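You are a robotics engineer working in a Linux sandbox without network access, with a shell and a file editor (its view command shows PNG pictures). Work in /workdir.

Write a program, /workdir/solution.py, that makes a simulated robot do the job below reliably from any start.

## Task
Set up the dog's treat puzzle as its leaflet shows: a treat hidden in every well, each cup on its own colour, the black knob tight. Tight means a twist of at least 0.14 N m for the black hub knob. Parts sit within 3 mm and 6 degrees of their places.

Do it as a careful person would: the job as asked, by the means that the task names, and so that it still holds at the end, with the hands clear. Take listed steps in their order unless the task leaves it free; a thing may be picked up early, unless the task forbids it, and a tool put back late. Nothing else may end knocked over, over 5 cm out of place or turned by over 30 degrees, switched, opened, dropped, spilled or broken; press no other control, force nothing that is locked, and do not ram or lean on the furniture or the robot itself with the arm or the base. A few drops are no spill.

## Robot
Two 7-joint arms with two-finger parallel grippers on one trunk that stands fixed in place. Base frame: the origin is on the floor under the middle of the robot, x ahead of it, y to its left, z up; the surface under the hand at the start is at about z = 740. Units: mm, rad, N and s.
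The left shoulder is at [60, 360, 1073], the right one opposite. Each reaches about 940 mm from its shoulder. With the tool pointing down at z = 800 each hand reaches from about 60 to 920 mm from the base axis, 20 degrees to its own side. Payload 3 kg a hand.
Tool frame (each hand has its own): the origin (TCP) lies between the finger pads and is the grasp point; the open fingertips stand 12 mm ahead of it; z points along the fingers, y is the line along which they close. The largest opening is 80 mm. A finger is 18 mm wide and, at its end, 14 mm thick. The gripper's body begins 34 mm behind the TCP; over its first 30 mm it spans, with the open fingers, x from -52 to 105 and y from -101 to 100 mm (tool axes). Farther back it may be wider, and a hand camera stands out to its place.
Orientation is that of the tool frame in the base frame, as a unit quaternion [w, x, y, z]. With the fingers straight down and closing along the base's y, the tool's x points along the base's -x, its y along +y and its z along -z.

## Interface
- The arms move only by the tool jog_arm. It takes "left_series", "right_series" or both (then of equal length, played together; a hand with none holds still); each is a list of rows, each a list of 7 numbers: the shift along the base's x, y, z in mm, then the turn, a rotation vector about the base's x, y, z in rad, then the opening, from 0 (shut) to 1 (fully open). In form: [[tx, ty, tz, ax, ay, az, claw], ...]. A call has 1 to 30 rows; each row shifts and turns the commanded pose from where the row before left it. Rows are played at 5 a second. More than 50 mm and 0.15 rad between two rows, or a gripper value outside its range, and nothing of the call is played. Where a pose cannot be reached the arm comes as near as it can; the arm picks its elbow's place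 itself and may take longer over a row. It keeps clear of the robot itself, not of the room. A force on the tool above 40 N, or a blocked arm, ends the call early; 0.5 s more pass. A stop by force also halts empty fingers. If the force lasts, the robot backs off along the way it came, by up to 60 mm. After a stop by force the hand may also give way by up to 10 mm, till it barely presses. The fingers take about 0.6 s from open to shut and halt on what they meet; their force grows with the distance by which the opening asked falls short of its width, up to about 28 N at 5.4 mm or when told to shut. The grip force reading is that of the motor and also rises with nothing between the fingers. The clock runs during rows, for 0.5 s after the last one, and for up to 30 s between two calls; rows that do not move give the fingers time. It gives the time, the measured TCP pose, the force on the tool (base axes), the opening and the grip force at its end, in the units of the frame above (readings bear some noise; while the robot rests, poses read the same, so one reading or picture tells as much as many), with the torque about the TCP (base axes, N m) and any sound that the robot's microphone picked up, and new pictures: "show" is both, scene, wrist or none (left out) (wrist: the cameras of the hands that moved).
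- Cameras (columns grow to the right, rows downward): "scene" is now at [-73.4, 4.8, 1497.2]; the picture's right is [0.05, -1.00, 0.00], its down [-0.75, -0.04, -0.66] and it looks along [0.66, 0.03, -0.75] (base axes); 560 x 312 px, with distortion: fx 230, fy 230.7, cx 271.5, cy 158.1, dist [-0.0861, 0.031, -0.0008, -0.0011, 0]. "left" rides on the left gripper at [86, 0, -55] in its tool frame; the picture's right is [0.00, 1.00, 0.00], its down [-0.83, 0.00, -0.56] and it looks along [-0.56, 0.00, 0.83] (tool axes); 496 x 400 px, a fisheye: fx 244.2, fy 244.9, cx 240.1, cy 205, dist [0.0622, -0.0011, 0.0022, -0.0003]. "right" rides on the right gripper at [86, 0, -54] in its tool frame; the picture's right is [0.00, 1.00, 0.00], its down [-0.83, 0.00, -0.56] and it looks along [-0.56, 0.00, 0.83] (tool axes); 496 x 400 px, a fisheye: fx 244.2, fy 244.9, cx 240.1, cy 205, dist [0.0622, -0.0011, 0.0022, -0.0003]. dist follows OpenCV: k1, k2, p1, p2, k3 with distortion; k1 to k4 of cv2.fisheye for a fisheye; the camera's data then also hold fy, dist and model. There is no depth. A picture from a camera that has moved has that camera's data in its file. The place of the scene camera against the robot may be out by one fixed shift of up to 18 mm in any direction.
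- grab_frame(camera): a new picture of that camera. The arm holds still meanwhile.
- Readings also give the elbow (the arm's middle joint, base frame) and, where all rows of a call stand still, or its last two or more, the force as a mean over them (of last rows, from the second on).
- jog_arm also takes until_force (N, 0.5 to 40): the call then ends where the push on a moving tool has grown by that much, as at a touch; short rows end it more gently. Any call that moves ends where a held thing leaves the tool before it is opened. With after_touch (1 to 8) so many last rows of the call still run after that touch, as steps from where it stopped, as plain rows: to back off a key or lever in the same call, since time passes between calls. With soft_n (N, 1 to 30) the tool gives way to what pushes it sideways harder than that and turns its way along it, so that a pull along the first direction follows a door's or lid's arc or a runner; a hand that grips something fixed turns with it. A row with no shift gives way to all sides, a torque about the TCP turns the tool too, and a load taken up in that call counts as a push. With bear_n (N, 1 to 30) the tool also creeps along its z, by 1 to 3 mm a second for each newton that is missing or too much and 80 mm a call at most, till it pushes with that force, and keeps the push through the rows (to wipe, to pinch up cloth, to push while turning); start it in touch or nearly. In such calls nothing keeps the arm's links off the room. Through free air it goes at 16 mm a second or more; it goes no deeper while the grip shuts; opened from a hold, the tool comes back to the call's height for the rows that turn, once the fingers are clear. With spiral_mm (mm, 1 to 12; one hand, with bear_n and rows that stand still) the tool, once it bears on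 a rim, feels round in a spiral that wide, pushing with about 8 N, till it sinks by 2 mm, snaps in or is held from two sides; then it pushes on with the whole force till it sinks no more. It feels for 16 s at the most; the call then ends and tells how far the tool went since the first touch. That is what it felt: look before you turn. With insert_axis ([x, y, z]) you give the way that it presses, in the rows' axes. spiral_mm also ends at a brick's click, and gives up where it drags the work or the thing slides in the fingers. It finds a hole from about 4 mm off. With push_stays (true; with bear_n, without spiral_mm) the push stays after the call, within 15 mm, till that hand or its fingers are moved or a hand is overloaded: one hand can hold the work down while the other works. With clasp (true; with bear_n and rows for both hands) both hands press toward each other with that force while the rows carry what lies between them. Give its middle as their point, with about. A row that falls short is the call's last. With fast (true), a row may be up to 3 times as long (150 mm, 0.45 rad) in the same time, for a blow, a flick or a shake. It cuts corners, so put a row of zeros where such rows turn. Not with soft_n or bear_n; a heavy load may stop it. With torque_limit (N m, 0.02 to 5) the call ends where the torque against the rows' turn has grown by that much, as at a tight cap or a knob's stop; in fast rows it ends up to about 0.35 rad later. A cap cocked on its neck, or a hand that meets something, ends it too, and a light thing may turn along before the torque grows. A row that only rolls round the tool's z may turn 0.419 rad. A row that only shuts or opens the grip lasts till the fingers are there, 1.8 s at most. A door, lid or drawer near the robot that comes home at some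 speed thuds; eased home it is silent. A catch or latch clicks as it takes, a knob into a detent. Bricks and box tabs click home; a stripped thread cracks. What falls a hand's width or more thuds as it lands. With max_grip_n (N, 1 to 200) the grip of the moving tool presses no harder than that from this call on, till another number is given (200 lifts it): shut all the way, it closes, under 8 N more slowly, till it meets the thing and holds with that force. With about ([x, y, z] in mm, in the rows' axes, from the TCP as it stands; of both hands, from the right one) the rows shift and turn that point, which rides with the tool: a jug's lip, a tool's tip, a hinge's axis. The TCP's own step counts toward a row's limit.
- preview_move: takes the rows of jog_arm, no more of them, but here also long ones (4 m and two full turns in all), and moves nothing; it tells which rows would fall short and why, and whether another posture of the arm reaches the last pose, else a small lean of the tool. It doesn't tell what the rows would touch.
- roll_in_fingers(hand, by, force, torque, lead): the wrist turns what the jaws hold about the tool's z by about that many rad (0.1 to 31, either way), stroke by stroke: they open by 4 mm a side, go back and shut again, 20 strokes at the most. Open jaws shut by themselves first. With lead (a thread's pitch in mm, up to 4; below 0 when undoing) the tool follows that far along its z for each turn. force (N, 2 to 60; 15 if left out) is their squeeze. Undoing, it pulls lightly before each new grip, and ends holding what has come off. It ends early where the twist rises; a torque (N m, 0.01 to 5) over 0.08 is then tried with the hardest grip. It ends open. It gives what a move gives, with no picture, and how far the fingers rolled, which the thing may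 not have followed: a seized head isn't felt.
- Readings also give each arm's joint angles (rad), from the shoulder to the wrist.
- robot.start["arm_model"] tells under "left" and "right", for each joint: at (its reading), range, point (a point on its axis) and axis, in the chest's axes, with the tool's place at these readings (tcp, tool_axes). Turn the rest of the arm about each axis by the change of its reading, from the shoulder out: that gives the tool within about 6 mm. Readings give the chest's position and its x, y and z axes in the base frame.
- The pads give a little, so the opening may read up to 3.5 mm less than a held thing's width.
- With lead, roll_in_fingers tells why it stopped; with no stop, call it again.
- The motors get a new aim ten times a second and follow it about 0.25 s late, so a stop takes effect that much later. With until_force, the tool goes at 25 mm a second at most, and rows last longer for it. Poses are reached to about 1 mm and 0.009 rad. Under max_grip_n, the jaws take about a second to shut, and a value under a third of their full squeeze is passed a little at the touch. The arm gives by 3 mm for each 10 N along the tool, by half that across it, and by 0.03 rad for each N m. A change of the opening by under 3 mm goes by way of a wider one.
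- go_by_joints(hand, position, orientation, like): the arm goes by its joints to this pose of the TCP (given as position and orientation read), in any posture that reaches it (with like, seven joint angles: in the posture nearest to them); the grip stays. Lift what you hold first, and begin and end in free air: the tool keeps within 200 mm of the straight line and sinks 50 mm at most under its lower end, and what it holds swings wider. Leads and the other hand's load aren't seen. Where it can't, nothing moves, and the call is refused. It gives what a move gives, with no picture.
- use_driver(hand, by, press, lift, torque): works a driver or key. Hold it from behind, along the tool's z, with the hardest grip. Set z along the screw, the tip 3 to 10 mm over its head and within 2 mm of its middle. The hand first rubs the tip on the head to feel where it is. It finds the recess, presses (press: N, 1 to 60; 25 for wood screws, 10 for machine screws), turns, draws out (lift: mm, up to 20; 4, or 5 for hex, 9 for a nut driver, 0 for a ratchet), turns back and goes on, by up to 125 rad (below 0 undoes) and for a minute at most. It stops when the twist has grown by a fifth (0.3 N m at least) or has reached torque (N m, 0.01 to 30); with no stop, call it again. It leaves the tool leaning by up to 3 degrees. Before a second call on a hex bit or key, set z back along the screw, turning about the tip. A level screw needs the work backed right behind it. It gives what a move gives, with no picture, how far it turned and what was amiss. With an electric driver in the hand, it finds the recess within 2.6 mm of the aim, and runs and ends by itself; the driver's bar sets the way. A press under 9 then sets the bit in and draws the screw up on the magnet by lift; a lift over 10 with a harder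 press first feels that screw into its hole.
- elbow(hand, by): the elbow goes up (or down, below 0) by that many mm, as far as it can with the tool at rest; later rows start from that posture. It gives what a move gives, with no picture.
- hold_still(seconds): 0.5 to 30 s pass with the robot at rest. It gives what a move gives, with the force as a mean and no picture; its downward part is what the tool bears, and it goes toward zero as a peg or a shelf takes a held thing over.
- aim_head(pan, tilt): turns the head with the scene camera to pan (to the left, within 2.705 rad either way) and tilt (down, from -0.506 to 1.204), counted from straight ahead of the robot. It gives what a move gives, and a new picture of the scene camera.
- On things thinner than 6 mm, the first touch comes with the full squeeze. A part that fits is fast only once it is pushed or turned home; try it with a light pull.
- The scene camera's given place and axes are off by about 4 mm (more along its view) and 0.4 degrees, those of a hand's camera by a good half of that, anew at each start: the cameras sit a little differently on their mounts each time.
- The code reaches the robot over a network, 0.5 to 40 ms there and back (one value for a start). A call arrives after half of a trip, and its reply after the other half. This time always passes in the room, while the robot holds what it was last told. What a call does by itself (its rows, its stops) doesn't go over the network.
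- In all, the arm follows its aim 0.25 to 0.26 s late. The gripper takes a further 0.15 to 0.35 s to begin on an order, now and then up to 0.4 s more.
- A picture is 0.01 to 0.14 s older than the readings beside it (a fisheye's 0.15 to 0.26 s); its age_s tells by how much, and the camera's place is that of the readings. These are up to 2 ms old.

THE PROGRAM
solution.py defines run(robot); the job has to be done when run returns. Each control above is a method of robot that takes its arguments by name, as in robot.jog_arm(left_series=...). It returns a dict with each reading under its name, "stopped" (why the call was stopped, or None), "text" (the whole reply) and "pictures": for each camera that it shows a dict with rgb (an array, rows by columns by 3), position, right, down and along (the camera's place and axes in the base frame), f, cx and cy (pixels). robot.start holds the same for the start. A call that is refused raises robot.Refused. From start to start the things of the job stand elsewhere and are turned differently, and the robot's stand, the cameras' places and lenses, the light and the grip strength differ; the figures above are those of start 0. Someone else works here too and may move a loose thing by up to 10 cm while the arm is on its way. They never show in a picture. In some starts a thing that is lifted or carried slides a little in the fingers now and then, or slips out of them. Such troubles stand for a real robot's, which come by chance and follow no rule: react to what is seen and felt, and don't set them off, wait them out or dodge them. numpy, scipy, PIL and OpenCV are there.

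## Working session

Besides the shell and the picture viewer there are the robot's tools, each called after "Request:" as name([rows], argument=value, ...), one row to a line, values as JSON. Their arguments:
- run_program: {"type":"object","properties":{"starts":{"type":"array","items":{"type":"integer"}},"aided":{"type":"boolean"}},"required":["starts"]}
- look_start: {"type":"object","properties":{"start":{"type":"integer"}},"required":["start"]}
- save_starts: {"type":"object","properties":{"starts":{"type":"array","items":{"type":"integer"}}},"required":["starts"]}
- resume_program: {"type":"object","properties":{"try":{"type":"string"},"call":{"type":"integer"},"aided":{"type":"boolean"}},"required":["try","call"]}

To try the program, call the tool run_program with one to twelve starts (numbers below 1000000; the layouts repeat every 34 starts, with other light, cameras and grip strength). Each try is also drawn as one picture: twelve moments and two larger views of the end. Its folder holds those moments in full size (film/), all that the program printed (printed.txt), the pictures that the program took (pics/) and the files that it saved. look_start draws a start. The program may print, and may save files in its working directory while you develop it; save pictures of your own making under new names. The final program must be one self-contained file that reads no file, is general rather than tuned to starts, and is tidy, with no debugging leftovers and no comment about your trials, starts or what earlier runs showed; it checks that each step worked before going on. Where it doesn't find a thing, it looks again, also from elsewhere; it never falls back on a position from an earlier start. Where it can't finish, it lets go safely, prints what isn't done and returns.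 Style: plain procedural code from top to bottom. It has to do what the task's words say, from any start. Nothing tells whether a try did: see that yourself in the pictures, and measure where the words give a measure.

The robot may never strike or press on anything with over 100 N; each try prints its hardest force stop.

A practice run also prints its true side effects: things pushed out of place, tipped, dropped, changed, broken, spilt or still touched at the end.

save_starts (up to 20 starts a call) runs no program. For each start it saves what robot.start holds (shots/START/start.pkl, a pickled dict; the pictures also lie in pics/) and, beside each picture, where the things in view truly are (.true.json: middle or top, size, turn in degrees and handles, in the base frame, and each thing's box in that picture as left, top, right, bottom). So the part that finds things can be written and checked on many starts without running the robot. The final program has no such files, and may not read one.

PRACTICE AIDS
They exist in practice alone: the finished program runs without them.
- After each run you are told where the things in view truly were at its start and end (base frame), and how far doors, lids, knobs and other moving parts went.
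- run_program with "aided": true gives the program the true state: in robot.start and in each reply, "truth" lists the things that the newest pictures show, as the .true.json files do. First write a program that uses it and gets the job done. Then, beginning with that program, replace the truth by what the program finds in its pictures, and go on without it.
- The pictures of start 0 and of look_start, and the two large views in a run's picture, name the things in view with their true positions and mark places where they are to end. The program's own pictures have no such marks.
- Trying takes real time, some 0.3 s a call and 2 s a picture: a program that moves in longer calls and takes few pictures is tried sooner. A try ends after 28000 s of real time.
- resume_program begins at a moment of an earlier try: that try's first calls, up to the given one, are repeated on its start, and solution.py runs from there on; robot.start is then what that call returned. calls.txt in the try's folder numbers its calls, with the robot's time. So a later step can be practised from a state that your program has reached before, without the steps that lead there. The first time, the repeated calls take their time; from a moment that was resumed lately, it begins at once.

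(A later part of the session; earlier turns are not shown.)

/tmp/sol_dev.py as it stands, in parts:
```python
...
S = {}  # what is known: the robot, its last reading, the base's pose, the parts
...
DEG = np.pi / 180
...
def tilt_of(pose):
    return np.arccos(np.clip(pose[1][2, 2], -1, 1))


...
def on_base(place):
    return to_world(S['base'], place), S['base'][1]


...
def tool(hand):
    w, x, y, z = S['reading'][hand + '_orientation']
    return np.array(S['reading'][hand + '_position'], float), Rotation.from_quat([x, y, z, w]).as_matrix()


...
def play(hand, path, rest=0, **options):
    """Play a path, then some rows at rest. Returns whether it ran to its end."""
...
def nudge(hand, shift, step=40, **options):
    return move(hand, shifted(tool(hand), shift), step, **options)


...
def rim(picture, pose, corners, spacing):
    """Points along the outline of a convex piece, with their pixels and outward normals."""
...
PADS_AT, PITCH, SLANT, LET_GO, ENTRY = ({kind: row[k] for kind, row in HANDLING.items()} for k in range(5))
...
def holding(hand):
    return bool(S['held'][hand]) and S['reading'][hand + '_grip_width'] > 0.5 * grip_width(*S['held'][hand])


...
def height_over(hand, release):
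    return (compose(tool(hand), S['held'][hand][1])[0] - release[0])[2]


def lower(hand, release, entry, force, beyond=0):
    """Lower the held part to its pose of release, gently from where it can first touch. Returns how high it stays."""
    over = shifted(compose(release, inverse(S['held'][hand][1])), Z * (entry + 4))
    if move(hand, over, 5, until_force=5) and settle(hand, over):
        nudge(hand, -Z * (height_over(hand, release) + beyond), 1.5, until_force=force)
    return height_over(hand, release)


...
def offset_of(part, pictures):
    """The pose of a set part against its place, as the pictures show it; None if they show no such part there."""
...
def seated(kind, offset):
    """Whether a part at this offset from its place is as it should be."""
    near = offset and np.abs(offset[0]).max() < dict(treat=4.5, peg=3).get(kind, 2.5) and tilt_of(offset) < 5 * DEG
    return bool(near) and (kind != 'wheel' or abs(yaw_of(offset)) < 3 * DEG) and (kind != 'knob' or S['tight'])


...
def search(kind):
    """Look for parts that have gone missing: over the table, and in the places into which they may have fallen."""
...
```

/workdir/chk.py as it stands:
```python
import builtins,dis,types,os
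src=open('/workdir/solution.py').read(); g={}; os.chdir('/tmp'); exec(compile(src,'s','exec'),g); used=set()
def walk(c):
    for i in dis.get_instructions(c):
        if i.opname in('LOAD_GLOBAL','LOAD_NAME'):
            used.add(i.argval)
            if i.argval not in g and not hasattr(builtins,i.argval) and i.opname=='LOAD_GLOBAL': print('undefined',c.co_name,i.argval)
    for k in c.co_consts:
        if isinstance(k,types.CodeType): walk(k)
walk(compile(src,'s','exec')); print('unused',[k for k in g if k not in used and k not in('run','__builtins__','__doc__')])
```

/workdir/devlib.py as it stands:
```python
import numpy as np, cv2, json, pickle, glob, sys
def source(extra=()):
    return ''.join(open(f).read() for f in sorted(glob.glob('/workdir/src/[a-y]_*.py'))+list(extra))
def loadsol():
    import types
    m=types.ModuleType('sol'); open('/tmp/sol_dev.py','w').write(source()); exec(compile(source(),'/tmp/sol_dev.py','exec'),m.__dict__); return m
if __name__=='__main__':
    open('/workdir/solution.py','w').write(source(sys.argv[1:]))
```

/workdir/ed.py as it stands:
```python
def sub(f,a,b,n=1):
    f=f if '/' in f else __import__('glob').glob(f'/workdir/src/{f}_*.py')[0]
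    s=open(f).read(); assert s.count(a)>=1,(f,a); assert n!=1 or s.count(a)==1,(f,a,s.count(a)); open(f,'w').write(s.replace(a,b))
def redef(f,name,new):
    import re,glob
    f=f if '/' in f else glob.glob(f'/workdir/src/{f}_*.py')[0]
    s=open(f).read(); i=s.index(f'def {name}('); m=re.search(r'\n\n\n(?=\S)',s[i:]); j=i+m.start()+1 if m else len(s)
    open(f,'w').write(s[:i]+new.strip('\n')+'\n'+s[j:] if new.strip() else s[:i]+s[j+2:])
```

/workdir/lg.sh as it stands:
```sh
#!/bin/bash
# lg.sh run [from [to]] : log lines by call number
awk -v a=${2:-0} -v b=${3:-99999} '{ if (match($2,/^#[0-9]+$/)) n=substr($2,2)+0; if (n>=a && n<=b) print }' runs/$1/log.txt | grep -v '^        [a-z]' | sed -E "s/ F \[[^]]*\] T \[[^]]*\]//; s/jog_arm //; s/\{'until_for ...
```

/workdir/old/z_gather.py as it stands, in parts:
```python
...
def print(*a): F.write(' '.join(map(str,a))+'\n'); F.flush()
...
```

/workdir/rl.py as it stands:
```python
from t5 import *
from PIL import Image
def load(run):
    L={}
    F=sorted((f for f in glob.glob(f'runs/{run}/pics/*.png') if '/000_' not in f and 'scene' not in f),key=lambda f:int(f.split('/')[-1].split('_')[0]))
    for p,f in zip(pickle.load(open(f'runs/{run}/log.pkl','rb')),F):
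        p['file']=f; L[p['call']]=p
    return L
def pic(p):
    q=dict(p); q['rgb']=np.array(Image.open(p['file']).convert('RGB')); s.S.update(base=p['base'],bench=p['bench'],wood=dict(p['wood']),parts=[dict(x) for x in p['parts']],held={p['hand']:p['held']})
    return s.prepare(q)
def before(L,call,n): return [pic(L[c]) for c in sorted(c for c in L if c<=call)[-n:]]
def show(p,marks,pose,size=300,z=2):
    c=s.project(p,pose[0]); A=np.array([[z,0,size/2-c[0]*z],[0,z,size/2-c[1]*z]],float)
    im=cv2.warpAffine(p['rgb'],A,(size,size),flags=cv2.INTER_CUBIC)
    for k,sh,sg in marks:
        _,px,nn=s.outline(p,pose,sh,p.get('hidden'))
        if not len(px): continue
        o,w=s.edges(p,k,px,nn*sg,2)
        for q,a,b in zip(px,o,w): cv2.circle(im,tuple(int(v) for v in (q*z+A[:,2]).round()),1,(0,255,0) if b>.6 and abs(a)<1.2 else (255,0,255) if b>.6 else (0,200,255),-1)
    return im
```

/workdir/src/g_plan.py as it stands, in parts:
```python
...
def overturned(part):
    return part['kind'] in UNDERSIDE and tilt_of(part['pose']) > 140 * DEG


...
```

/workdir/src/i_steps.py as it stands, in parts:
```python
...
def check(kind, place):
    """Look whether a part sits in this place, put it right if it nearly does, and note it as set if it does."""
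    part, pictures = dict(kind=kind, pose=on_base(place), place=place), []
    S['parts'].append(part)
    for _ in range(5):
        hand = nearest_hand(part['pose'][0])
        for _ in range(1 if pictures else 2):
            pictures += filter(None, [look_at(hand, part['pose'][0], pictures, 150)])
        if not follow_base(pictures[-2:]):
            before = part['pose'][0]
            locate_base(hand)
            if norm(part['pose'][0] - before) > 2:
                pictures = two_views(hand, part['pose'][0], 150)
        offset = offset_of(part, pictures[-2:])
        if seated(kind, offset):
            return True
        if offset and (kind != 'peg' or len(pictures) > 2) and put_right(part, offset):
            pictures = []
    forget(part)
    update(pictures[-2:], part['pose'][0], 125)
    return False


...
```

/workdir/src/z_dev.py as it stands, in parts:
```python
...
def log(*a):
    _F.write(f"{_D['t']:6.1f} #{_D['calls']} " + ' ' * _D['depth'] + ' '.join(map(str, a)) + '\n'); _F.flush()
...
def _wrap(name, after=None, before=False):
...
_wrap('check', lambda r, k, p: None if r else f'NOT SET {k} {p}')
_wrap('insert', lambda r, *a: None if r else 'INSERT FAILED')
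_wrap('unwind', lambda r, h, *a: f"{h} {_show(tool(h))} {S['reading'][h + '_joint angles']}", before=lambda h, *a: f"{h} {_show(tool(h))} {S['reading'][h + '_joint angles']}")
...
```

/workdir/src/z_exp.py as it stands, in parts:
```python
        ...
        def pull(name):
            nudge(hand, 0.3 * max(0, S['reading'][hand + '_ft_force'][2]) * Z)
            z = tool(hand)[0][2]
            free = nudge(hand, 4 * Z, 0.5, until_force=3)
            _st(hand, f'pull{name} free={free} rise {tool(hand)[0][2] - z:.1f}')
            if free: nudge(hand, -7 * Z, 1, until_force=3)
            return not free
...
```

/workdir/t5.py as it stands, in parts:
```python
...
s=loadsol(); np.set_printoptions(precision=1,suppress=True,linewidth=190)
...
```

View /workdir/view/v.png

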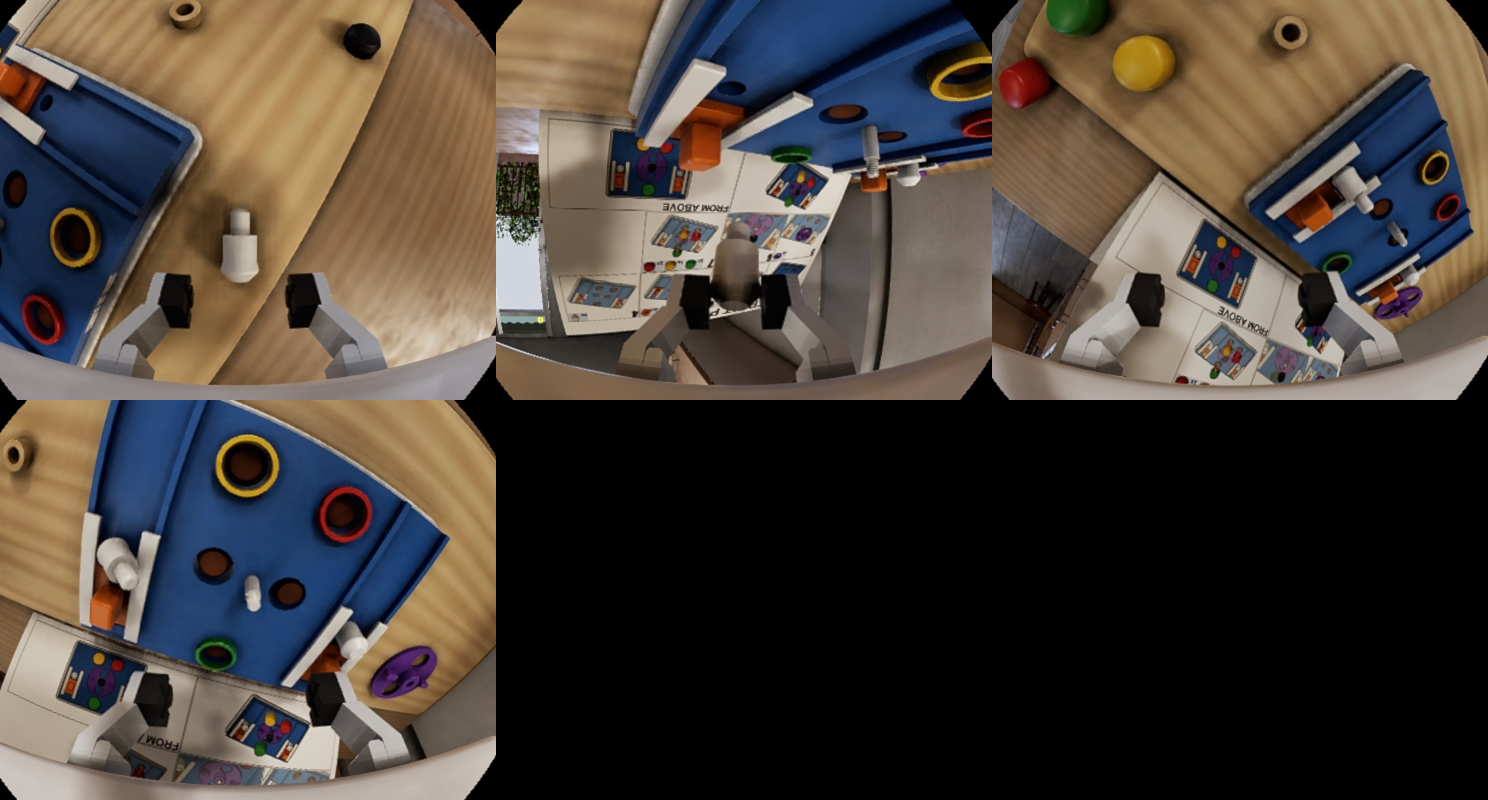

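```bash
cd /workdir && python3 - <<'EOF'
import re,glob,numpy as np,collections
D=collections.defaultdict(list)
for f in glob.glob('runs/01[7-9]_*/log.txt')+glob.glob('runs/02[04]_*/log.txt'):
    for l in open(f):
        m=re.search(r'#(\d+) +offset_of -> (\w+) (None|\(\[([^]]*)\] l(\d+) y([-\d.]+)\)) \[([^]]*)\] fill([\d.]+) goal-true err\[([^]]*)\] t(\d+)',l)
        if not m: continue
        err=np.array(m.group(9).split(),float); t=int(m.group(10)); sh=np.array(m.group(7).split(),float)
        good=np.abs(err).max()<3.2 and t<6
        off=None if m.group(3)=='None' else np.array(m.group(4).split(),float)
        D[m.group(2)].append((good,off,sh,float(m.group(8)),f.split('/')[1],m.group(1),err,t,m.group(5)))
for k in ('peg',):
    G=[d for d in D[k] if d[0]]; print(k,len(G),'mean share pct',np.percentile([d[2].mean() for d in G],[0,1,2,5,10,25,50]), 'max share', np.percentile([d[2].max() for d in G],[0,1,2,5,10,25,50]))
    print('z off',np.percentile([d[1][2] for d in G if d[1] is not None],[0,1,5,50,95,99,100]),'xy',np.percentile([np.abs(d[1][:2]).max() for d in G if d[1] is not None],[50,95,99,100]))
    for d in D[k]:
        if not d[0] and d[1] is not None or d[0] and (d[1] is None or d[2].mean()<55): print(d)
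EOF
```

```text
peg 516 mean share pct [33.    36.575 37.    41.5   52.75  66.    77.5  ] max share [33. 41. 41. 49. 58. 93. 97.]
z off [-1.1   -0.887 -0.6    0.9    2.035  3.248  6.7  ] xy [0.6   1.3   1.887 2.8  ]
(True, array([ 0.5,  0.4, -0.3]), array([33., 58.]), 1.0, '018_start44', '1833', array([0.1, 0. , 0. ]), 0, '0')
(True, array([ 0.1,  0.3, -0.4]), array([33., 41.]), 1.0, '018_start44', '1920', array([-0.6,  0.1,  0. ]), 0, '0')
(True, array([ 0.6,  0.1, -0.6]), array([33., 50.]), 1.0, '018_start41', '567', array([ 0.7, -0.2, -0.2]), 0, '0')
(True, array([ 1.4,  0. , -0.3]), array([58., 47.]), 0.94, '018_start41', '613', array([-1.2,  0.8, -0.2]), 0, '0')
(True, array([ 1. ,  0.3, -0.4]), array([33., 58.]), 0.97, '018_start41', '706', array([ 0.2,  0.1, -0.2]), 0, '0')
(True, array([ 0.7,  0.2, -0.4]), array([41., 58.]), 0.97, '018_start41', '745', array([ 0.5, -0.2, -0.2]), 0, '0')
(True, array([-0.1, -0.3, -0.2]), array([49., 40.]), 0.93, '018_start55', '710', array([1., 1., 0.]), 0, '0')
(np.False_, array([-1.4,  7.8, -2.1]), array([62., 92.]), 0.99, '018_start49', '620', array([ 0.6, -5.5, -0.1]), 15, '2')
(np.False_, array([-1.2,  7.2, -0.8]), array([60., 90.]), 0.98, '018_start49', '626', array([ 0.8, -5.6, -0.1]), 15, '1')
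(np.False_, array([-0.9,  5.6,  2.3]), array([84., 83.]), 0.98, '018_start49', '633', array([ 0.8, -5.9, -0.1]), 15, '0')
(np.False_, array([-0.8,  6. ,  0.9]), array([88., 61.]), 0.96, '018_start49', '636', array([ 0.7, -5.8, -0.1]), 15, '2')
(np.False_, array([-0.4,  5.8,  1.1]), array([60., 94.]), 0.97, '018_start49', '639', array([ 1.1, -5.6, -0.1]), 15, '1')
(np.False_, array([-1.3,  6.2,  2. ]), array([64., 82.]), 0.97, '018_start49', '729', array([ 0.8, -5.8, -0.1]), 15, '4')
(np.False_, array([-1.3,  5.7,  2.2]), array([83., 91.]), 0.98, '018_start49', '732', array([ 1. , -5.9, -0.1]), 15, '1')
(np.False_, array([ 0.9,  1.2, -1.2]), array([64., 90.]), 0.94, '018_start49', '735', array([ 0.6, -6.1, -0.1]), 15, '1')
(np.False_, array([-0.6,  5.3,  1.7]), array([86., 73.]), 0.97, '018_start49', '750', array([ 0.5, -5.7, -0.1]), 15, '0')
(np.False_, array([-1.1,  5. ,  2.3]), array([80., 82.]), 0.98, '018_start49', '756', array([ 0.7, -5.6, -0.1]), 15, '2')
(np.False_, array([-0.9,  5.2,  1.7]), array([92., 65.]), 0.99, '018_start49', '759', array([ 1. , -5.5, -0.1]), 15, '0')
(np.False_, array([-1.4,  7.6, -0.1]), array([72., 70.]), 0.99, '018_start49', '762', array([ 0.7, -5.4, -0.1]), 15, '1')
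(np.False_, array([-2. ,  7.2, -0.9]), array([67., 81.]), 0.97, '018_start49', '765', array([ 0.6, -5.7, -0.1]), 15, '2')
(np.False_, array([-1.2,  6. ,  1.5]), array([50., 80.]), 0.96, '018_start49', '803', array([ 0.7, -5.5, -0.1]), 15, '3')
(np.False_, array([-1.3,  5.6,  2.1]), array([82., 90.]), 0.99, '018_start49', '806', array([ 0.7, -5.6, -0.1]), 15, '1')
(np.False_, array([ 0.5,  1.8, -1.1]), array([67., 94.]), 0.95, '018_start49', '809', array([ 0.4, -5.7, -0.1]), 15, '1')
(np.False_, array([-0.5,  5.2,  1.6]), array([87., 72.]), 0.97, '018_start49', '824', array([ 0.4, -5.7, -0.1]), 15, '0')
(np.False_, array([-1.3,  4.9,  2.5]), array([79., 84.]), 0.98, '018_start49', '830', array([ 0.6, -5.6, -0.1]), 15, '2')
(np.False_, array([-0.6,  5.7,  0.9]), array([88., 78.]), 0.97, '018_start49', '833', array([ 1.1, -5.3, -0.1]), 15, '1')
(np.False_, array([-1.3,  6.2,  1. ]), array([70., 93.]), 0.97, '018_start49', '836', array([ 1. , -5.8, -0.1]), 15, '1')
(np.False_, array([-1.4,  7.8, -0.3]), array([94., 77.]), 0.99, '018_start49', '839', array([ 0.5, -5.5, -0.1]), 15, '1')
(np.False_, array([-1.4,  6.2,  2.1]), array([64., 79.]), 0.96, '018_start49', '883', array([ 0.8, -5.7, -0.1]), 15, '4')
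(np.False_, array([-1.2,  5.8,  2.1]), array([78., 93.]), 0.99, '018_start49', '886', array([ 0.9, -5.8, -0.1]), 15, '1')
(np.False_, array([ 0.9,  1.2, -1.1]), array([62., 92.]), 0.95, '018_start49', '889', array([ 0.5, -6. , -0.1]), 15, '1')
(np.False_, array([-0.3,  5. ,  1.4]), array([86., 71.]), 0.98, '018_start49', '904', array([ 0.4, -5.5, -0.1]), 15, '0')
(np.False_, array([-1. ,  5.2,  2.1]), array([78., 79.]), 0.97, '018_start49', '913', array([ 0.8, -5.8, -0.1]), 15, '2')
(np.False_, array([-0.8,  5.3,  1.6]), array([83., 95.]), 0.98, '018_start49', '916', array([ 1. , -5.6, -0.1]), 15, '1')
(np.False_, array([-1.5,  8.2,  0.1]), array([95., 77.]), 1.0, '018_start49', '923', array([ 0.8, -5.6, -0.1]), 15, '1')
(np.False_, array([-2.6,  6.8, -1.7]), array([78., 63.]), 0.98, '018_start49', '926', array([ 0.7, -5.4, -0.1]), 15, '2')
(np.False_, array([-1.2,  5.9,  2. ]), array([62., 82.]), 0.97, '018_start49', '1067', array([ 0.6, -5.5, -0.1]), 15, '3')
(np.False_, array([-1.2,  5.5,  2.4]), array([81., 91.]), 0.98, '018_start49', '1070', array([ 0.7, -5.7, -0.1]), 15, '1')
(np.False_, array([ 0.8,  1.3, -1.5]), array([60., 94.]), 0.94, '018_start49', '1073', array([ 0.4, -6. , -0.1]), 15, '1')
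(np.False_, array([-0.9,  5.3,  2. ]), array([86., 77.]), 0.96, '018_start49', '1088', array([ 0.6, -5.8, -0.1]), 15, '0')
(np.False_, array([-1.3,  5.1,  2.3]), array([79., 87.]), 0.98, '018_start49', '1094', array([ 0.9, -5.6, -0.1]), 15, '2')
(np.False_, array([-1.2,  5.3,  1.8]), array([88., 79.]), 0.98, '018_start49', '1097', array([ 1.1, -5.5, -0.1]), 15, '1')
(np.False_, array([-0.7,  5.4,  1.9]), array([77., 94.]), 0.98, '018_start49', '1100', array([ 0.7, -5.8, -0.1]), 15, '1')
(np.False_, array([-1.4,  8.3,  0.3]), array([88., 79.]), 0.99, '018_start49', '1103', array([ 0.6, -5.5, -0.1]), 15, '1')
(np.False_, array([-1.2,  6.1,  1.6]), array([62., 78.]), 0.96, '018_start49', '1147', array([ 0.6, -5.5, -0.1]), 15, '4')
(np.False_, array([-1.1,  5.7,  1.8]), array([81., 89.]), 0.98, '018_start49', '1150', array([ 0.7, -5.6, -0.1]), 15, '1')
(np.False_, array([ 0.7,  1.2, -1.5]), array([61., 91.]), 0.94, '018_start49', '1153', array([ 0.6, -5.8, -0.1]), 15, '1')
(np.False_, array([-1. ,  5.1,  2.2]), array([86., 76.]), 0.97, '018_start49', '1165', array([ 0.5, -5.7, -0.1]), 15, '0')
(np.False_, array([-1.2,  5. ,  2.2]), array([79., 83.]), 0.98, '018_start49', '1171', array([ 0.7, -5.6, -0.1]), 15, '1')
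(np.False_, array([-0.8,  5.4,  1.5]), array([86., 67.]), 0.99, '018_start49', '1174', array([ 1. , -5.4, -0.1]), 15, '0')
(np.False_, array([-1.1,  7.5,  0. ]), array([70., 67.]), 0.99, '018_start49', '1177', array([ 0.7, -5.5, -0.1]), 15, '1')
(np.False_, array([-1.7,  7.1, -0.6]), array([64., 81.]), 0.97, '018_start49', '1180', array([ 0.6, -5.6, -0.1]), 15, '2')
(np.False_, array([-1.5,  6.1,  1.9]), array([60., 83.]), 0.97, '018_start49', '1218', array([ 0.8, -5.7, -0.1]), 15, '3')
(np.False_, array([-0.9,  5.8,  2. ]), array([79., 93.]), 0.99, '018_start49', '1221', array([ 0.5, -5.8, -0.1]), 15, '1')
(np.False_, array([ 0.9,  1.1, -1.2]), array([62., 91.]), 0.95, '018_start49', '1224', array([ 0.5, -6. , -0.1]), 15, '0')
(np.False_, array([-0.2,  5. ,  1.6]), array([84., 69.]), 0.98, '018_start49', '1239', array([ 0.6, -5.7, -0.1]), 15, '0')
(np.False_, array([-1.1,  5. ,  2.7]), array([82., 77.]), 0.98, '018_start49', '1245', array([ 0.6, -5.6, -0.1]), 15, '2')
(np.False_, array([-1. ,  5.3,  2. ]), array([79., 82.]), 0.98, '018_start49', '1248', array([ 1. , -5.6, -0.1]), 15, '1')
(np.False_, array([-0.6,  5.5,  1.8]), array([83., 94.]), 0.98, '018_start49', '1251', array([ 0.6, -5.9, -0.1]), 15, '1')
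(np.False_, array([-1.4,  8.2,  0.3]), array([94., 78.]), 0.99, '018_start49', '1254', array([ 0.5, -5.5, -0.1]), 15, '1')
(np.False_, array([-1.4,  5.8,  2. ]), array([57., 79.]), 0.96, '018_start49', '1353', array([ 0.6, -5.6, -0.1]), 15, '4')
(np.False_, array([-1.3,  5.5,  2.2]), array([83., 94.]), 0.98, '018_start49', '1356', array([ 0.8, -5.9, -0.1]), 15, '1')
(np.False_, array([ 0.8,  1.6, -1.4]), array([63., 93.]), 0.94, '018_start49', '1359', array([ 0.4, -6.1, -0.1]), 15, '1')
(np.False_, array([-0.8,  5.2,  1.7]), array([87., 76.]), 0.98, '018_start49', '1380', array([ 0.6, -5.6, -0.1]), 15, '0')
(np.False_, array([-1.4,  5.4,  2.3]), array([70., 82.]), 0.96, '018_start49', '1386', array([ 0.5, -5.6, -0.1]), 15, '4')
(np.False_, array([-0.8,  5.8,  1.4]), array([89., 85.]), 0.99, '018_start49', '1389', array([ 0.8, -5.7, -0.1]), 15, '0')
(np.False_, array([-1.3,  8. ,  0.2]), array([93., 77.]), 0.99, '018_start49', '1392', array([ 0.6, -5.7, -0.1]), 15, '1')
(np.False_, array([-2.2,  7.1, -1.1]), array([78., 79.]), 0.98, '018_start49', '1395', array([ 0.6, -5.4, -0.1]), 15, '2')
(np.False_, array([-1.2,  6.3,  1.8]), array([60., 82.]), 0.97, '018_start49', '1442', array([ 0.6, -5.9, -0.1]), 15, '4')
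(np.False_, array([-1.1,  5.7,  1.8]), array([85., 93.]), 0.98, '018_start49', '1445', array([ 0.9, -5.6, -0.1]), 15, '1')
(np.False_, array([ 0.8,  1.3, -1.5]), array([62., 94.]), 0.95, '018_start49', '1448', array([ 0.6, -5.9, -0.1]), 15, '1')
(np.False_, array([-0.3,  5.4,  1.3]), array([86., 72.]), 0.97, '018_start49', '1466', array([ 0.3, -5.8, -0.1]), 15, '0')
(np.False_, array([-0.9,  5.1,  1.6]), array([84., 82.]), 0.97, '018_start49', '1472', array([ 0.9, -5.7, -0.1]), 15, '1')
(np.False_, array([-0.8,  5.2,  1.6]), array([82., 93.]), 0.98, '018_start49', '1475', array([ 0.8, -5.8, -0.1]), 15, '0')
(np.False_, array([-1.4,  7.8, -0.1]), array([87., 76.]), 0.99, '018_start49', '1478', array([ 0.7, -5.5, -0.1]), 15, '1')
(np.False_, array([-2.6,  6.7, -1.7]), array([78., 66.]), 0.99, '018_start49', '1481', array([ 0.8, -5.3, -0.1]), 15, '2')
(np.False_, array([-1.2,  5.6,  2.2]), array([54., 85.]), 0.95, '018_start49', '1519', array([ 0.5, -5.6, -0.1]), 15, '2')
(np.False_, array([-1. ,  5.8,  1.8]), array([88., 92.]), 0.98, '018_start49', '1522', array([ 0.8, -5.6, -0.1]), 15, '1')
(np.False_, array([ 0.7,  1.6, -1.6]), array([58., 93.]), 0.94, '018_start49', '1525', array([ 0.5, -5.7, -0.1]), 15, '1')
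(np.False_, array([-1. ,  4.9,  1.6]), array([87., 73.]), 0.98, '018_start49', '1537', array([ 0.8, -5.6, -0.1]), 15, '0')
(np.False_, array([-1.2,  5.1,  2.1]), array([81., 76.]), 0.98, '018_start49', '1543', array([ 0.6, -5.6, -0.1]), 15, '2')
(np.False_, array([-0.7,  5.4,  1.4]), array([88., 69.]), 0.99, '018_start49', '1546', array([ 0.7, -5.3, -0.1]), 15, '0')
(np.False_, array([-1. ,  7.3,  0.1]), array([70., 63.]), 0.99, '018_start49', '1549', array([ 0.6, -5.8, -0.1]), 15, '1')
(np.False_, array([-1.5,  6.9, -0.2]), array([62., 76.]), 0.96, '018_start49', '1555', array([ 0.7, -5.8, -0.1]), 15, '2')
(np.False_, array([-1.2,  5.6,  1.7]), array([53., 90.]), 0.96, '018_start49', '1603', array([ 0.7, -5.7, -0.1]), 15, '2')
(np.False_, array([-1.2,  5.4,  1.9]), array([91., 91.]), 0.98, '018_start49', '1606', array([ 0.7, -5.8, -0.1]), 15, '0')
(np.False_, array([ 0.7,  1.3, -1.2]), array([62., 93.]), 0.94, '018_start49', '1609', array([ 0.5, -5.8, -0.1]), 15, '1')
(True, array([ 0.6,  0.3, -0.8]), array([33., 41.]), 0.98, '018_start49', '1615', array([-0.3, -0.5, -0.1]), 0, '0')
(np.False_, array([-0.2,  5.3,  0.5]), array([89., 43.]), 0.94, '018_start49', '1615', array([ 0.3, -5.5, -0.1]), 15, '2')
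(np.False_, array([-1.7,  8.4,  1.1]), array([95., 36.]), 0.98, '018_start49', '1621', array([ 0.4, -5.7, -0.1]), 15, '2')
(np.False_, array([-1.6,  5.1,  2.1]), array([74., 89.]), 0.97, '018_start49', '1624', array([ 1.2, -5.3, -0.1]), 15, '1')
(np.False_, array([-1.2,  5.5,  2. ]), array([79., 92.]), 0.98, '018_start49', '1627', array([ 0.9, -5.6, -0.1]), 15, '1')
(np.False_, array([-0.8,  4.9,  2.1]), array([88., 82.]), 0.97, '018_start49', '1630', array([ 0.7, -5.7, -0.1]), 15, '1')
(np.False_, array([-1.5,  5.8,  2.2]), array([57., 80.]), 0.96, '018_start49', '1668', array([ 0.8, -5.8, -0.1]), 15, '3')
(np.False_, array([-1.2,  5.4,  2.4]), array([79., 93.]), 0.99, '018_start49', '1671', array([ 0.8, -5.6, -0.1]), 15, '1')
(np.False_, array([ 0.6,  1.8, -1.1]), array([68., 93.]), 0.93, '018_start49', '1674', array([ 0.5, -5.9, -0.1]), 15, '1')
(np.False_, array([-0.6,  5.2,  1.2]), array([86., 69.]), 0.98, '018_start49', '1692', array([ 0.5, -5.5, -0.1]), 15, '0')
(np.False_, array([-1.7,  5.7,  1.9]), array([67., 81.]), 0.96, '018_start49', '1698', array([ 0.9, -5.8, -0.1]), 15, '2')
(np.False_, array([-0.9,  6. ,  1.2]), array([82., 95.]), 0.99, '018_start49', '1701', array([ 0.7, -5.9, -0.1]), 15, '0')
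(np.False_, array([-1.5,  8.2,  0.2]), array([95., 78.]), 0.99, '018_start49', '1704', array([ 0.6, -5.4, -0.1]), 15, '1')
(np.False_, array([-2.5,  7.2, -1.3]), array([76., 76.]), 0.98, '018_start49', '1710', array([ 0.7, -5.4, -0.1]), 15, '2')
(True, array([ 0.5, -0.2, -0.5]), array([33., 42.]), 0.99, '018_start48', '769', array([ 0.6,  0.4, -0.1]), 0, '0')
(True, array([ 0.4, -0.7, -0.2]), array([50., 57.]), 1.0, '018_start66', '721', array([ 1. ,  1.1, -0.1]), 0, '0')
(True, array([ 0.4, -0. , -0.2]), array([58., 47.]), 0.89, '018_start59', '651', array([ 0.1,  1.1, -0.1]), 0, '0')
(True, array([1.4, 1.4, 4.9]), array([49., 59.]), 0.85, '018_start53', '595', array([ 0. , -0.4, -0.1]), 0, '1')
(True, array([ 1.4,  0.5, -0.2]), array([41., 49.]), 0.94, '018_start53', '720', array([-0.8, -0.2, -0.1]), 0, '0')
(True, array([-0.1, -0.7, -0. ]), array([33., 33.]), 0.99, '018_start57', '570', array([ 0.7,  1.3, -0.1]), 0, '0')
(True, array([-0.4,  0.1, -0.5]), array([33., 50.]), 0.89, '018_start57', '715', array([-0.3,  1.4, -0.1]), 0, '0')
(True, array([-0.4, -0. , -0.6]), array([32., 58.]), 0.89, '018_start57', '755', array([-0.2,  1.5, -0.1]), 0, '0')
(True, array([ 0.1, -0.5,  0.1]), array([33., 40.]), 1.0, '017_start56', '581', array([-0.5,  0.1,  0. ]), 0, '0')
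(True, array([ 0.4, -0.5, -0.4]), array([41., 42.]), 1.0, '017_start56', '682', array([-0.9, -0.5,  0. ]), 0, '0')
(True, array([ 0.4, -0.2, -0.2]), array([23., 58.]), 0.91, '017_start56', '722', array([-1.4,  0.1, -0. ]), 0, '0')
(True, array([ 0.3, -0.3, -0.1]), array([24., 50.]), 0.9, '017_start56', '757', array([-1.1,  0.2, -0. ]), 0, '0')
(True, array([ 0.8, -1.1,  6.7]), array([49., 56.]), 0.89, '018_start62', '535', array([-0.2,  0. , -0.2]), 0, '1')
(True, array([ 0.4,  0.2, -0.7]), array([66., 40.]), 0.92, '018_start62', '710', array([-0.8,  0.7, -0.2]), 0, '0')
(True, array([ 1.1, -0.1, -0.7]), array([60., 49.]), 0.98, '018_start62', '751', array([ 0.1,  0.9, -0.2]), 0, '0')
(True, array([ 0.2, -0.7,  0. ]), array([33., 33.]), 0.99, '017_start35', '601', array([ 0.7,  1.2, -0.1]), 0, '0')
(True, array([-0.2, -1. , -0.5]), array([33., 41.]), 0.99, '017_start35', '734', array([ 0.4,  1.4, -0.1]), 0, '0')
(True, array([ 0.2,  0.1, -0.5]), array([47., 40.]), 0.93, '024_start179', '786', array([-0.1,  0.2, -0.2]), 0, '0')
(True, array([ 0.4,  0.6, -0.3]), array([49., 42.]), 0.94, '020_start144', '605', array([-1.1, -0.5,  0.1]), 0, '0')
(True, array([ 0. , -0.4, -0.9]), array([32., 42.]), 0.99, '020_start144', '693', array([0.3, 1.3, 0.1]), 0, '0')
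(True, array([-0.4, -0.1, -0.5]), array([33., 58.]), 0.97, '024_start204', '572', array([0.8, 0.8, 0. ]), 0, '0')
(True, array([ 0.3, -0.5, -0.3]), array([58., 41.]), 1.0, '024_start204', '700', array([-1.1,  0.3, -0. ]), 0, '0')
(True, array([-0.7,  0.3, -0.7]), array([25., 58.]), 0.96, '024_start199', '546', array([ 0.6, -0.7, -0.1]), 0, '0')
(True, array([-0.1,  0.5, -1. ]), array([49., 51.]), 0.91, '024_start199', '584', array([ 0.1, -0.2, -0.1]), 0, '0')
(True, None, array([25., 41.]), 0.88, '024_start199', '667', array([-0.4, -1. , -0.1]), 0, None)
(True, array([ 0.2, -0.2,  0.9]), array([57., 50.]), 1.0, '024_start185', '681', array([ 0.6,  0.3, -0.1]), 0, '0')
(True, array([ 0.5, -0.3, -0.3]), array([57., 48.]), 1.0, '024_start185', '729', array([ 0.7,  0.3, -0.1]), 0, '0')
(True, array([ 0.3, -0.1, -0.3]), array([33., 50.]), 0.99, '024_start185', '773', array([-0.3,  0.4, -0.1]), 0, '0')
(True, array([ 1. ,  0.2, -0.5]), array([41., 33.]), 0.95, '024_start190', '585', array([-0.9, -0.3,  0.1]), 0, '0')
(True, array([ 0.8, -1. ,  0.1]), array([55., 49.]), 0.99, '020_start152', '538', array([ 0.8,  1.2, -0.3]), 0, '0')
(True, array([ 1. , -1.1, -0.3]), array([49., 41.]), 0.99, '020_start152', '723', array([ 0.7,  0.5, -0.3]), 0, '0')
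(True, array([0.6, 0.1, 0. ]), array([33., 41.]), 0.98, '024_start187', '574', array([ 0.6, -0.3, -0.1]), 0, '0')
(True, array([ 0.6, -0.1, -0. ]), array([58., 49.]), 1.0, '024_start187', '716', array([ 1. , -0.3, -0.1]), 0, '0')
(True, array([-0.1,  0.6,  0. ]), array([41., 41.]), 0.99, '020_start160', '793', array([ 0.6,  0.1, -0.1]), 0, '0')
(True, array([ 0.5, -0.7,  0.1]), array([33., 33.]), 0.93, '024_start188', '597', array([-0.5,  0.9, -0.1]), 0, '0')
(True, array([-0.2,  0.1,  0.5]), array([ 5., 94.]), 0.87, '024_start188', '647', array([-1.2, -0.2, -0.1]), 0, '0')
(True, array([ 0.6,  0.1, -0.5]), array([32., 50.]), 1.0, '024_start206', '887', array([-0.4, -0.4, -0. ]), 0, '0')
(True, array([ 1. ,  0.8, -0.2]), array([48., 48.]), 0.97, '024_start182', '706', array([-1.3, -0.7,  0. ]), 0, '0')
(True, array([-0.1, -0.2, -0.2]), array([41., 46.]), 0.95, '020_start140', '838', array([ 0.1, -0.5, -0.1]), 0, '0')
(True, array([ 0.3, -0.3, -0.6]), array([39., 48.]), 0.96, '020_start140', '881', array([ 0. , -0.7, -0.1]), 0, '0')
(True, array([-0.3, -0.1, -0.4]), array([55., 41.]), 0.99, '024_start201', '556', array([ 0.8, -0.6, -0.2]), 0, '0')
(True, array([-0. ,  0.1, -0.7]), array([41., 41.]), 0.97, '024_start201', '596', array([-0. , -0.6, -0.2]), 0, '0')
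(True, array([-0.4,  0. , -0.8]), array([41., 41.]), 1.0, '024_start201', '702', array([ 0.7, -0.2, -0.2]), 0, '0')
(np.False_, array([ 2.7, -0.5,  1.6]), array([63., 37.]), 0.98, '024_start200', '792', array([ -0.7,  -6. , -12.1]), 138, '1')
(np.False_, array([-0.4, -1.5,  5. ]), array([38., 63.]), 0.87, '024_start200', '815', array([ -1.2,  -6.5, -12.1]), 138, '1')
(np.False_, array([-0.8,  0.4,  6. ]), array([74., 82.]), 0.98, '024_start200', '835', array([ -0.1,   0.5, -15.1]), 177, '1')
(np.False_, array([ 0. , -0.2,  4.9]), array([83., 52.]), 1.0, '024_start200', '838', array([  0.1,   0.7, -15.1]), 177, '1')
(np.False_, array([-0.8,  0.4,  5.8]), array([78., 80.]), 0.98, '024_start200', '856', array([  0. ,   0.5, -15.1]), 178, '1')
(True, array([ 0.8, -0.6, -0.3]), array([41., 50.]), 0.99, '024_start200', '1068', array([-0.9,  1.5, -0.1]), 0, '0')
(True, array([ 0.2, -1.2,  0.6]), array([49., 57.]), 0.98, '024_start200', '1113', array([-0.1,  1.6, -0.1]), 0, '0')
(True, array([ 0.2, -0.3, -0.5]), array([33., 50.]), 1.0, '020_start146', '734', array([-0.1, -0.5, -0.2]), 0, '0')
(True, array([ 0.2, -0.3, -0.6]), array([33., 41.]), 0.99, '020_start146', '784', array([-0.2, -0.5, -0.2]), 0, '0')
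(True, array([ 0. , -0.3, -0.8]), array([33., 50.]), 0.99, '020_start146', '829', array([ 0. , -0.2, -0.2]), 0, '0')
(True, array([ 0. ,  0.3, -0.4]), array([33., 50.]), 0.96, '024_start175', '623', array([0.1, 0.2, 0. ]), 0, '0')
(True, array([-0.2,  0.3, -0.6]), array([33., 49.]), 0.98, '020_start162', '852', array([-0.1, -0.2, -0.1]), 0, '0')
(True, None, array([33., 33.]), 0.98, '020_start149', '617', array([ 0.5, -0.2, -0. ]), 0, None)
```

```bash
cd /workdir && cat > t36.py <<'EOF'
from rl import *
def test(run, call, place, n):
    L=load(run); P=before(L,call,n); S=s.S
    for p in P[-1:]: pic(L[max(c for c in L if c<=call)])
    S['parts']=[q for q in S['parts'] if not (q['kind']=='peg' and q['place']==place)]
    part=dict(kind='peg',pose=s.on_base(place),place=place); S['parts'].append(part)
    o=s.offset_of(part,P)
    return None if o is None else (o[0].round(1).tolist(), round(s.tilt_of(o)/s.DEG,1), s.seated('peg',o))
import re
for run,calls in (('018_start49',(633,636,735,809,889)),('024_start200',(792,804,815)),('018_start53',(595,598)),('018_start62',(535,538))):
    L=load(run)
    for c in calls:
        if c not in L: continue
        pl=[q['place'] for q in L[c]['parts'] if q['kind']=='peg' and q['place']]
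        print(run,c,pl[-1],[test(run,c,pl[-1],n) for n in (2,3)])
EOF
python3 devlib.py && OMP_NUM_THREADS=1 python3 t36.py; W=150 ./lg.sh 018_start49 596 640 | cut -c1-150
```

```text
018_start49 633 (12, 95, 6) [([-0.8, 5.0, 0.2], np.float64(0.3), False), ([-1.2, 7.2, -0.1], np.float64(1.3), False)]
018_start49 636 (12, 95, 6) [([-0.8, 6.1, 0.9], np.float64(1.7), False), ([-1.0, 6.3, 0.5], np.float64(1.3), False)]
018_start49 735 (12, 95, 6) [([0.4, 1.1, -1.4], np.float64(0.6), True), ([-1.1, 5.8, 2.0], np.float64(0.8), False)]
018_start49 809 (12, 95, 6) [([0.2, 1.7, -1.1], np.float64(0.6), True), ([-1.1, 5.8, 1.8], np.float64(1.3), False)]
018_start49 889 (12, 95, 6) [([0.4, 1.1, -1.1], np.float64(0.8), True), ([-1.1, 5.8, 2.1], np.float64(1.2), False)]
024_start200 792 (12, -95, 6) [([1.5, -1.0, 1.7], np.float64(1.4), True), ([1.5, -1.0, 1.7], np.float64(1.3), True)]
024_start200 804 (12, -95, 6) [None, None]
024_start200 815 (12, -95, 6) [([-0.8, -1.5, 5.2], np.float64(0.4), False), ([2.1, -0.3, 1.6], np.float64(1.4), True)]
018_start53 595 (12, -95, 6) [([1.6, 1.1, 4.7], np.float64(0.6), False), ([0.7, 0.2, 3.6], np.float64(1.4), False)]
018_start53 598 (12, -95, 6) [([0.4, 0.3, 1.0], np.float64(0.2), True), ([0.4, 0.1, 1.4], np.float64(0.3), True)]
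018_start62 535 (12, -95, 6) [([-0.2, 0.2, 0.5], np.float64(0.3), True), ([-0.0, 0.1, 2.8], np.float64(0.6), True)]
018_start62 538 (12, -95, 6) [([-0.4, -0.1, 1.0], np.float64(0.4), True), ([-0.2, -0.0, 1.4], np.float64(0.4), True)]
#596 > uf4 [-1.1 -0.2 46.4] w 27.8 TOUCH 
#596 lower -> 1.8 ([-1.9 -0. 37. ] l0 y-75.4) xy[ 0.7 -0.6]
#596 screw_home left [0 0 30] 7.0
#597 > roll_in_fingers {'hand': 'left', 'by': 3, 'force': 20, 'torque': 0.2, 'lead': 1.2} [-1.1 0.9 46.2] w 43.9 | None stops so far: 1, the hardest a
#600 > roll_in_fingers {'hand': 'left', 'by': 31, 'force': 20, 'torque': 0.2, 'lead': 1.2} [-0.4 0.1 39.2] w 43.5 | None stops so far: 1, the hardest 
#603 > roll_in_fingers {'hand': 'left', 'by': 31, 'force': 20, 'torque': 0.2, 'lead': 1.2} [-0.3 -0. 37.7] w 42.5 | None stops so far: 1, the hardest 
#606 > roll_in_fingers {'hand': 'left', 'by': 31, 'force': 20, 'torque': 0.2, 'lead': 1.2} [-1.5 -0. 34. ] w 42.7 | STOP stops so far: 1, the hardest 
#614 follow_base -> True [703.6 103.3 775.9] y-0.02 [72 72]
#614 offset_of -> knob ([0.1 0.1 0.1] l0 y-0.0) [71 64] fill0.72 goal-true err[-0.4 -0.8 -0.1] t0 y-22.0
#614 review
#620 follow_base -> True [703.6 103.5 775.9] y-0.03 [75 79]
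#620 offset_of -> treat ([-2.3 -2. 2. ] l1 y0.0) [52 58] fill0.66 goal-true err[-1.1 -0.5 -0.1] t0 y129.0
#620 offset_of -> treat ([ 0.5 0.7 -0.5] l1 y-0.0) [82 81] fill0.77 goal-true err[-0. -1.5 -0.1] t0 y7.0
#620 offset_of -> cover ([-0.1 -0.9 -0.4] l1 y-1.5) [0 0] fill0.96 goal-true err[-0.4 0.5 -0.1] t0 y-90.0
#620 offset_of -> cover ([ 0. -0.1 -0.7] l1 y-1.2) [0 0] fill0.96 goal-true err[-0.5 -0.5 -0.1] t0 y-90.0
#620 offset_of -> peg ([-1.4 7.8 -2.1] l2 y0.0) [62 92] fill0.99 goal-true err[ 0.6 -5.5 -0.1] t15 y-10.0
#626 follow_base -> True [703.7 103.4 775.9] y-0.05 [79 77]
#626 offset_of -> peg ([-1.2 7.2 -0.8] l1 y0.0) [60 90] fill0.98 goal-true err[ 0.8 -5.6 -0.1] t15 y-10.0
#631 swing_elbow -> left 3 [0.26, 0.48, -0.02, 2.29, 0.27, 0.03, -2.62] got [0.309, 0.394, -0.073, 2.309, 0.258, 0.093, -2.606]
#633 follow_base -> True [703.8 103.1 775.9] y0.02 [80 75]
#633 offset_of -> peg ([-0.9 5.6 2.3] l0 y0.0) [84 83] fill0.98 goal-true err[ 0.8 -5.9 -0.1] t15 y-10.0
#636 follow_base -> True [703.8 103.2 775.9] y0.02 [73 72]
#636 offset_of -> peg ([-0.8 6. 0.9] l2 y0.0) [88 61] fill0.96 goal-true err[ 0.7 -5.8 -0.1] t15 y-10.0
#639 follow_base -> True [704.1 103.4 775.9] y-0.01 [77 75]
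#639 offset_of -> peg ([-0.4 5.8 1.1] l1 y0.0) [60 94] fill0.97 goal-true err[ 1.1 -5.6 -0.1] t15 y-10.0
#639 check -> NOT SET peg (12, 95, 6)
#639 offset_of -> peg ([-0.5 1. -0.5] l0 y0.0) [62 58] fill0.96 goal-true err[ 1. -0.6 -0.1] t0 y99.0
#639 offset_of -> wheel ([-1.1 -0.1 1.2] l1 y0.2) [60 63] fill0.84 goal-true err[ 1.1 -0.6 -0.1] t0 y-90.0
#639 offset_of -> treat ([-0.4 -0.2 -1.4] l1 y-0.0) [79 50] fill0.73 goal-true err[ 0.1 -0.6 -0.1] t0 y-85.0
#639 offset_of -> knob ([-0.4 0.2 -0.3] l0 y-0.0) [87 81] fill0.71 goal-true err[ 0.1 -0.6 -0.1] t0 y-22.0
#639 bring peg [12 95 6] barred 0
#640 PREVIEW left hand would fall short: row 6, 7, 8, 9, 10 (row 6: joint 4, 7 at its end (1 is at the shoulder); short by 16.0 mm and 0.035 rad; anot
```

```bash
cd /workdir && python3 - <<'EOF'
from ed import *
redef('h','insert','''
def on_thread(hand):
    """Whether the held knob withstands a light pull."""
    nudge(hand, 0.3 * max(0, S['reading'][hand + '_ft_force'][2]) * Z)
    return not nudge(hand, 4 * Z, 0.5, until_force=3) and holding(hand)


def insert(hand, release, drop):
    """Lower the held part to drop over its place, feeling for that if it meets a rim. Returns whether it is in."""
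    kind = S['held'][hand][0]
    entry, beyond = max(0, ENTRY[kind] - drop), 1.5 * (drop < 1)
    high = lower(hand, release, entry, 4, beyond)
    if high > 2.5 and holding(hand):
        high = lower(hand, release, high - 1, 4, beyond)
    if (high > 2.5 or kind == 'knob') and high < entry + 5 and holding(hand):
        play(hand, [tool(hand)], rest=3, bear_n=5, spiral_mm=2.5, insert_axis=[0, 0, -1])
    return holding(hand) and (on_thread(hand) if kind == 'knob' else height_over(hand, release) < 2.5)
''')
sub('g',"tilt_of(part['pose']) > 140 * DEG","tilt_of(part['pose']) > 125 * DEG")
sub('i',"offset = offset_of(part, pictures[-2:])","offset = offset_of(part, pictures[-3:])")
sub('z_dev.py'.join(['/workdir/src/','']),"_wrap('insert',","_wrap('on_thread'); _wrap('insert',")
EOF
python3 - <<'EOF'
import re,glob
# heights at which spirals were begun, and their outcome
for f in sorted(glob.glob('/workdir/runs/01[7-9]_*/log.txt')+glob.glob('/workdir/runs/02[04]_*/log.txt')):
    L=open(f).read().split('\n'); kind=None
    for i,l in enumerate(L):
        m=re.search(r' bring (\w+)',l)
        if m: kind=m.group(1)
        if 'spiral_mm' in l:
            m=re.search(r'lower -> ([-\d.]+) \(\[([^]]*)\]',L[i-1])
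            print(f.split('/')[-2][:3]+'_'+f.split('start')[1][:-8],kind,m and m.group(1),m and m.group(2).split()[2],'FAIL' if 'INSERT FAILED' in L[i+1] else 'ok', end=' | ')
EOF
```

```text
018_62 peg 9.5 9. ok | 018_62 green 5.6 17. ok | 020_139 cover 7.2 15. ok | 020_140 peg 3.4 6. FAIL | 020_140 yellow 5.7 17. ok | 020_142 cover 6.8 15. ok | 020_142 peg 12.2 9. ok | 020_142 peg 16.5 6. ok | 020_162 cover 6.9 15. ok | 020_162 peg 13.9 9. ok | 020_163 cover 7.9 15. ok | 020_163 peg 6.8 6. FAIL | 020_163 peg 6.2 6. FAIL | 020_163 peg 6.1 6. FAIL | 020_163 peg 11.7 6. FAIL | 020_163 peg 4.1 9. FAIL | 020_163 peg 9.4 6. FAIL | 020_163 peg 4.5 6. FAIL | 020_163 peg 5.5 6. FAIL | 020_163 peg 5.7 6. FAIL | 020_163 peg 5.0 6. FAIL | 020_163 peg 4.7 6. FAIL | 020_163 peg 4.4 6. FAIL | 020_163 peg 8.5 6. FAIL | 020_163 peg 10.4 6. FAIL | 020_163 peg 10.2 6. FAIL | 020_163 peg 7.6 6. FAIL | 020_163 peg 6.2 6. FAIL | 020_163 peg 6.4 6. FAIL | 020_163 peg 9.1 6. FAIL | 020_163 peg 7.1 6. FAIL | 020_163 peg 8.9 6. FAIL | 020_163 peg 10.1 6. FAIL | 020_163 peg 9.6 6. FAIL | 020_163 peg 9.0 6. FAIL | 020_163 peg 6.5 6. FAIL | 020_163 peg 6.7 6. FAIL | 020_163 peg 6.2 6. FAIL | 020_163 peg 6.7 6. FAIL | 020_163 peg 5.8 6. FAIL | 020_163 peg 5.6 6. FAIL | 020_163 peg 5.7 6. FAIL | 020_163 peg 5.5 6. FAIL | 020_163 peg 3.5 6. FAIL | 024_179 cover 6.9 15. ok | 024_182 cover 6.7 15. ok | 024_182 yellow 4.5 17. ok | 024_188 cover 6.3 15. ok | 024_200 peg 17.3 12. FAIL | 024_200 peg 4.1 6. FAIL | 024_200 peg 3.4 6. FAIL | 024_206 cover 7.8 15. ok | 024_206 peg 2.9 6. FAIL | 
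```

```bash
cd /workdir && python3 devlib.py src/z_dev.py && python3 chk.py
```

```text
unused ['_kind']
```

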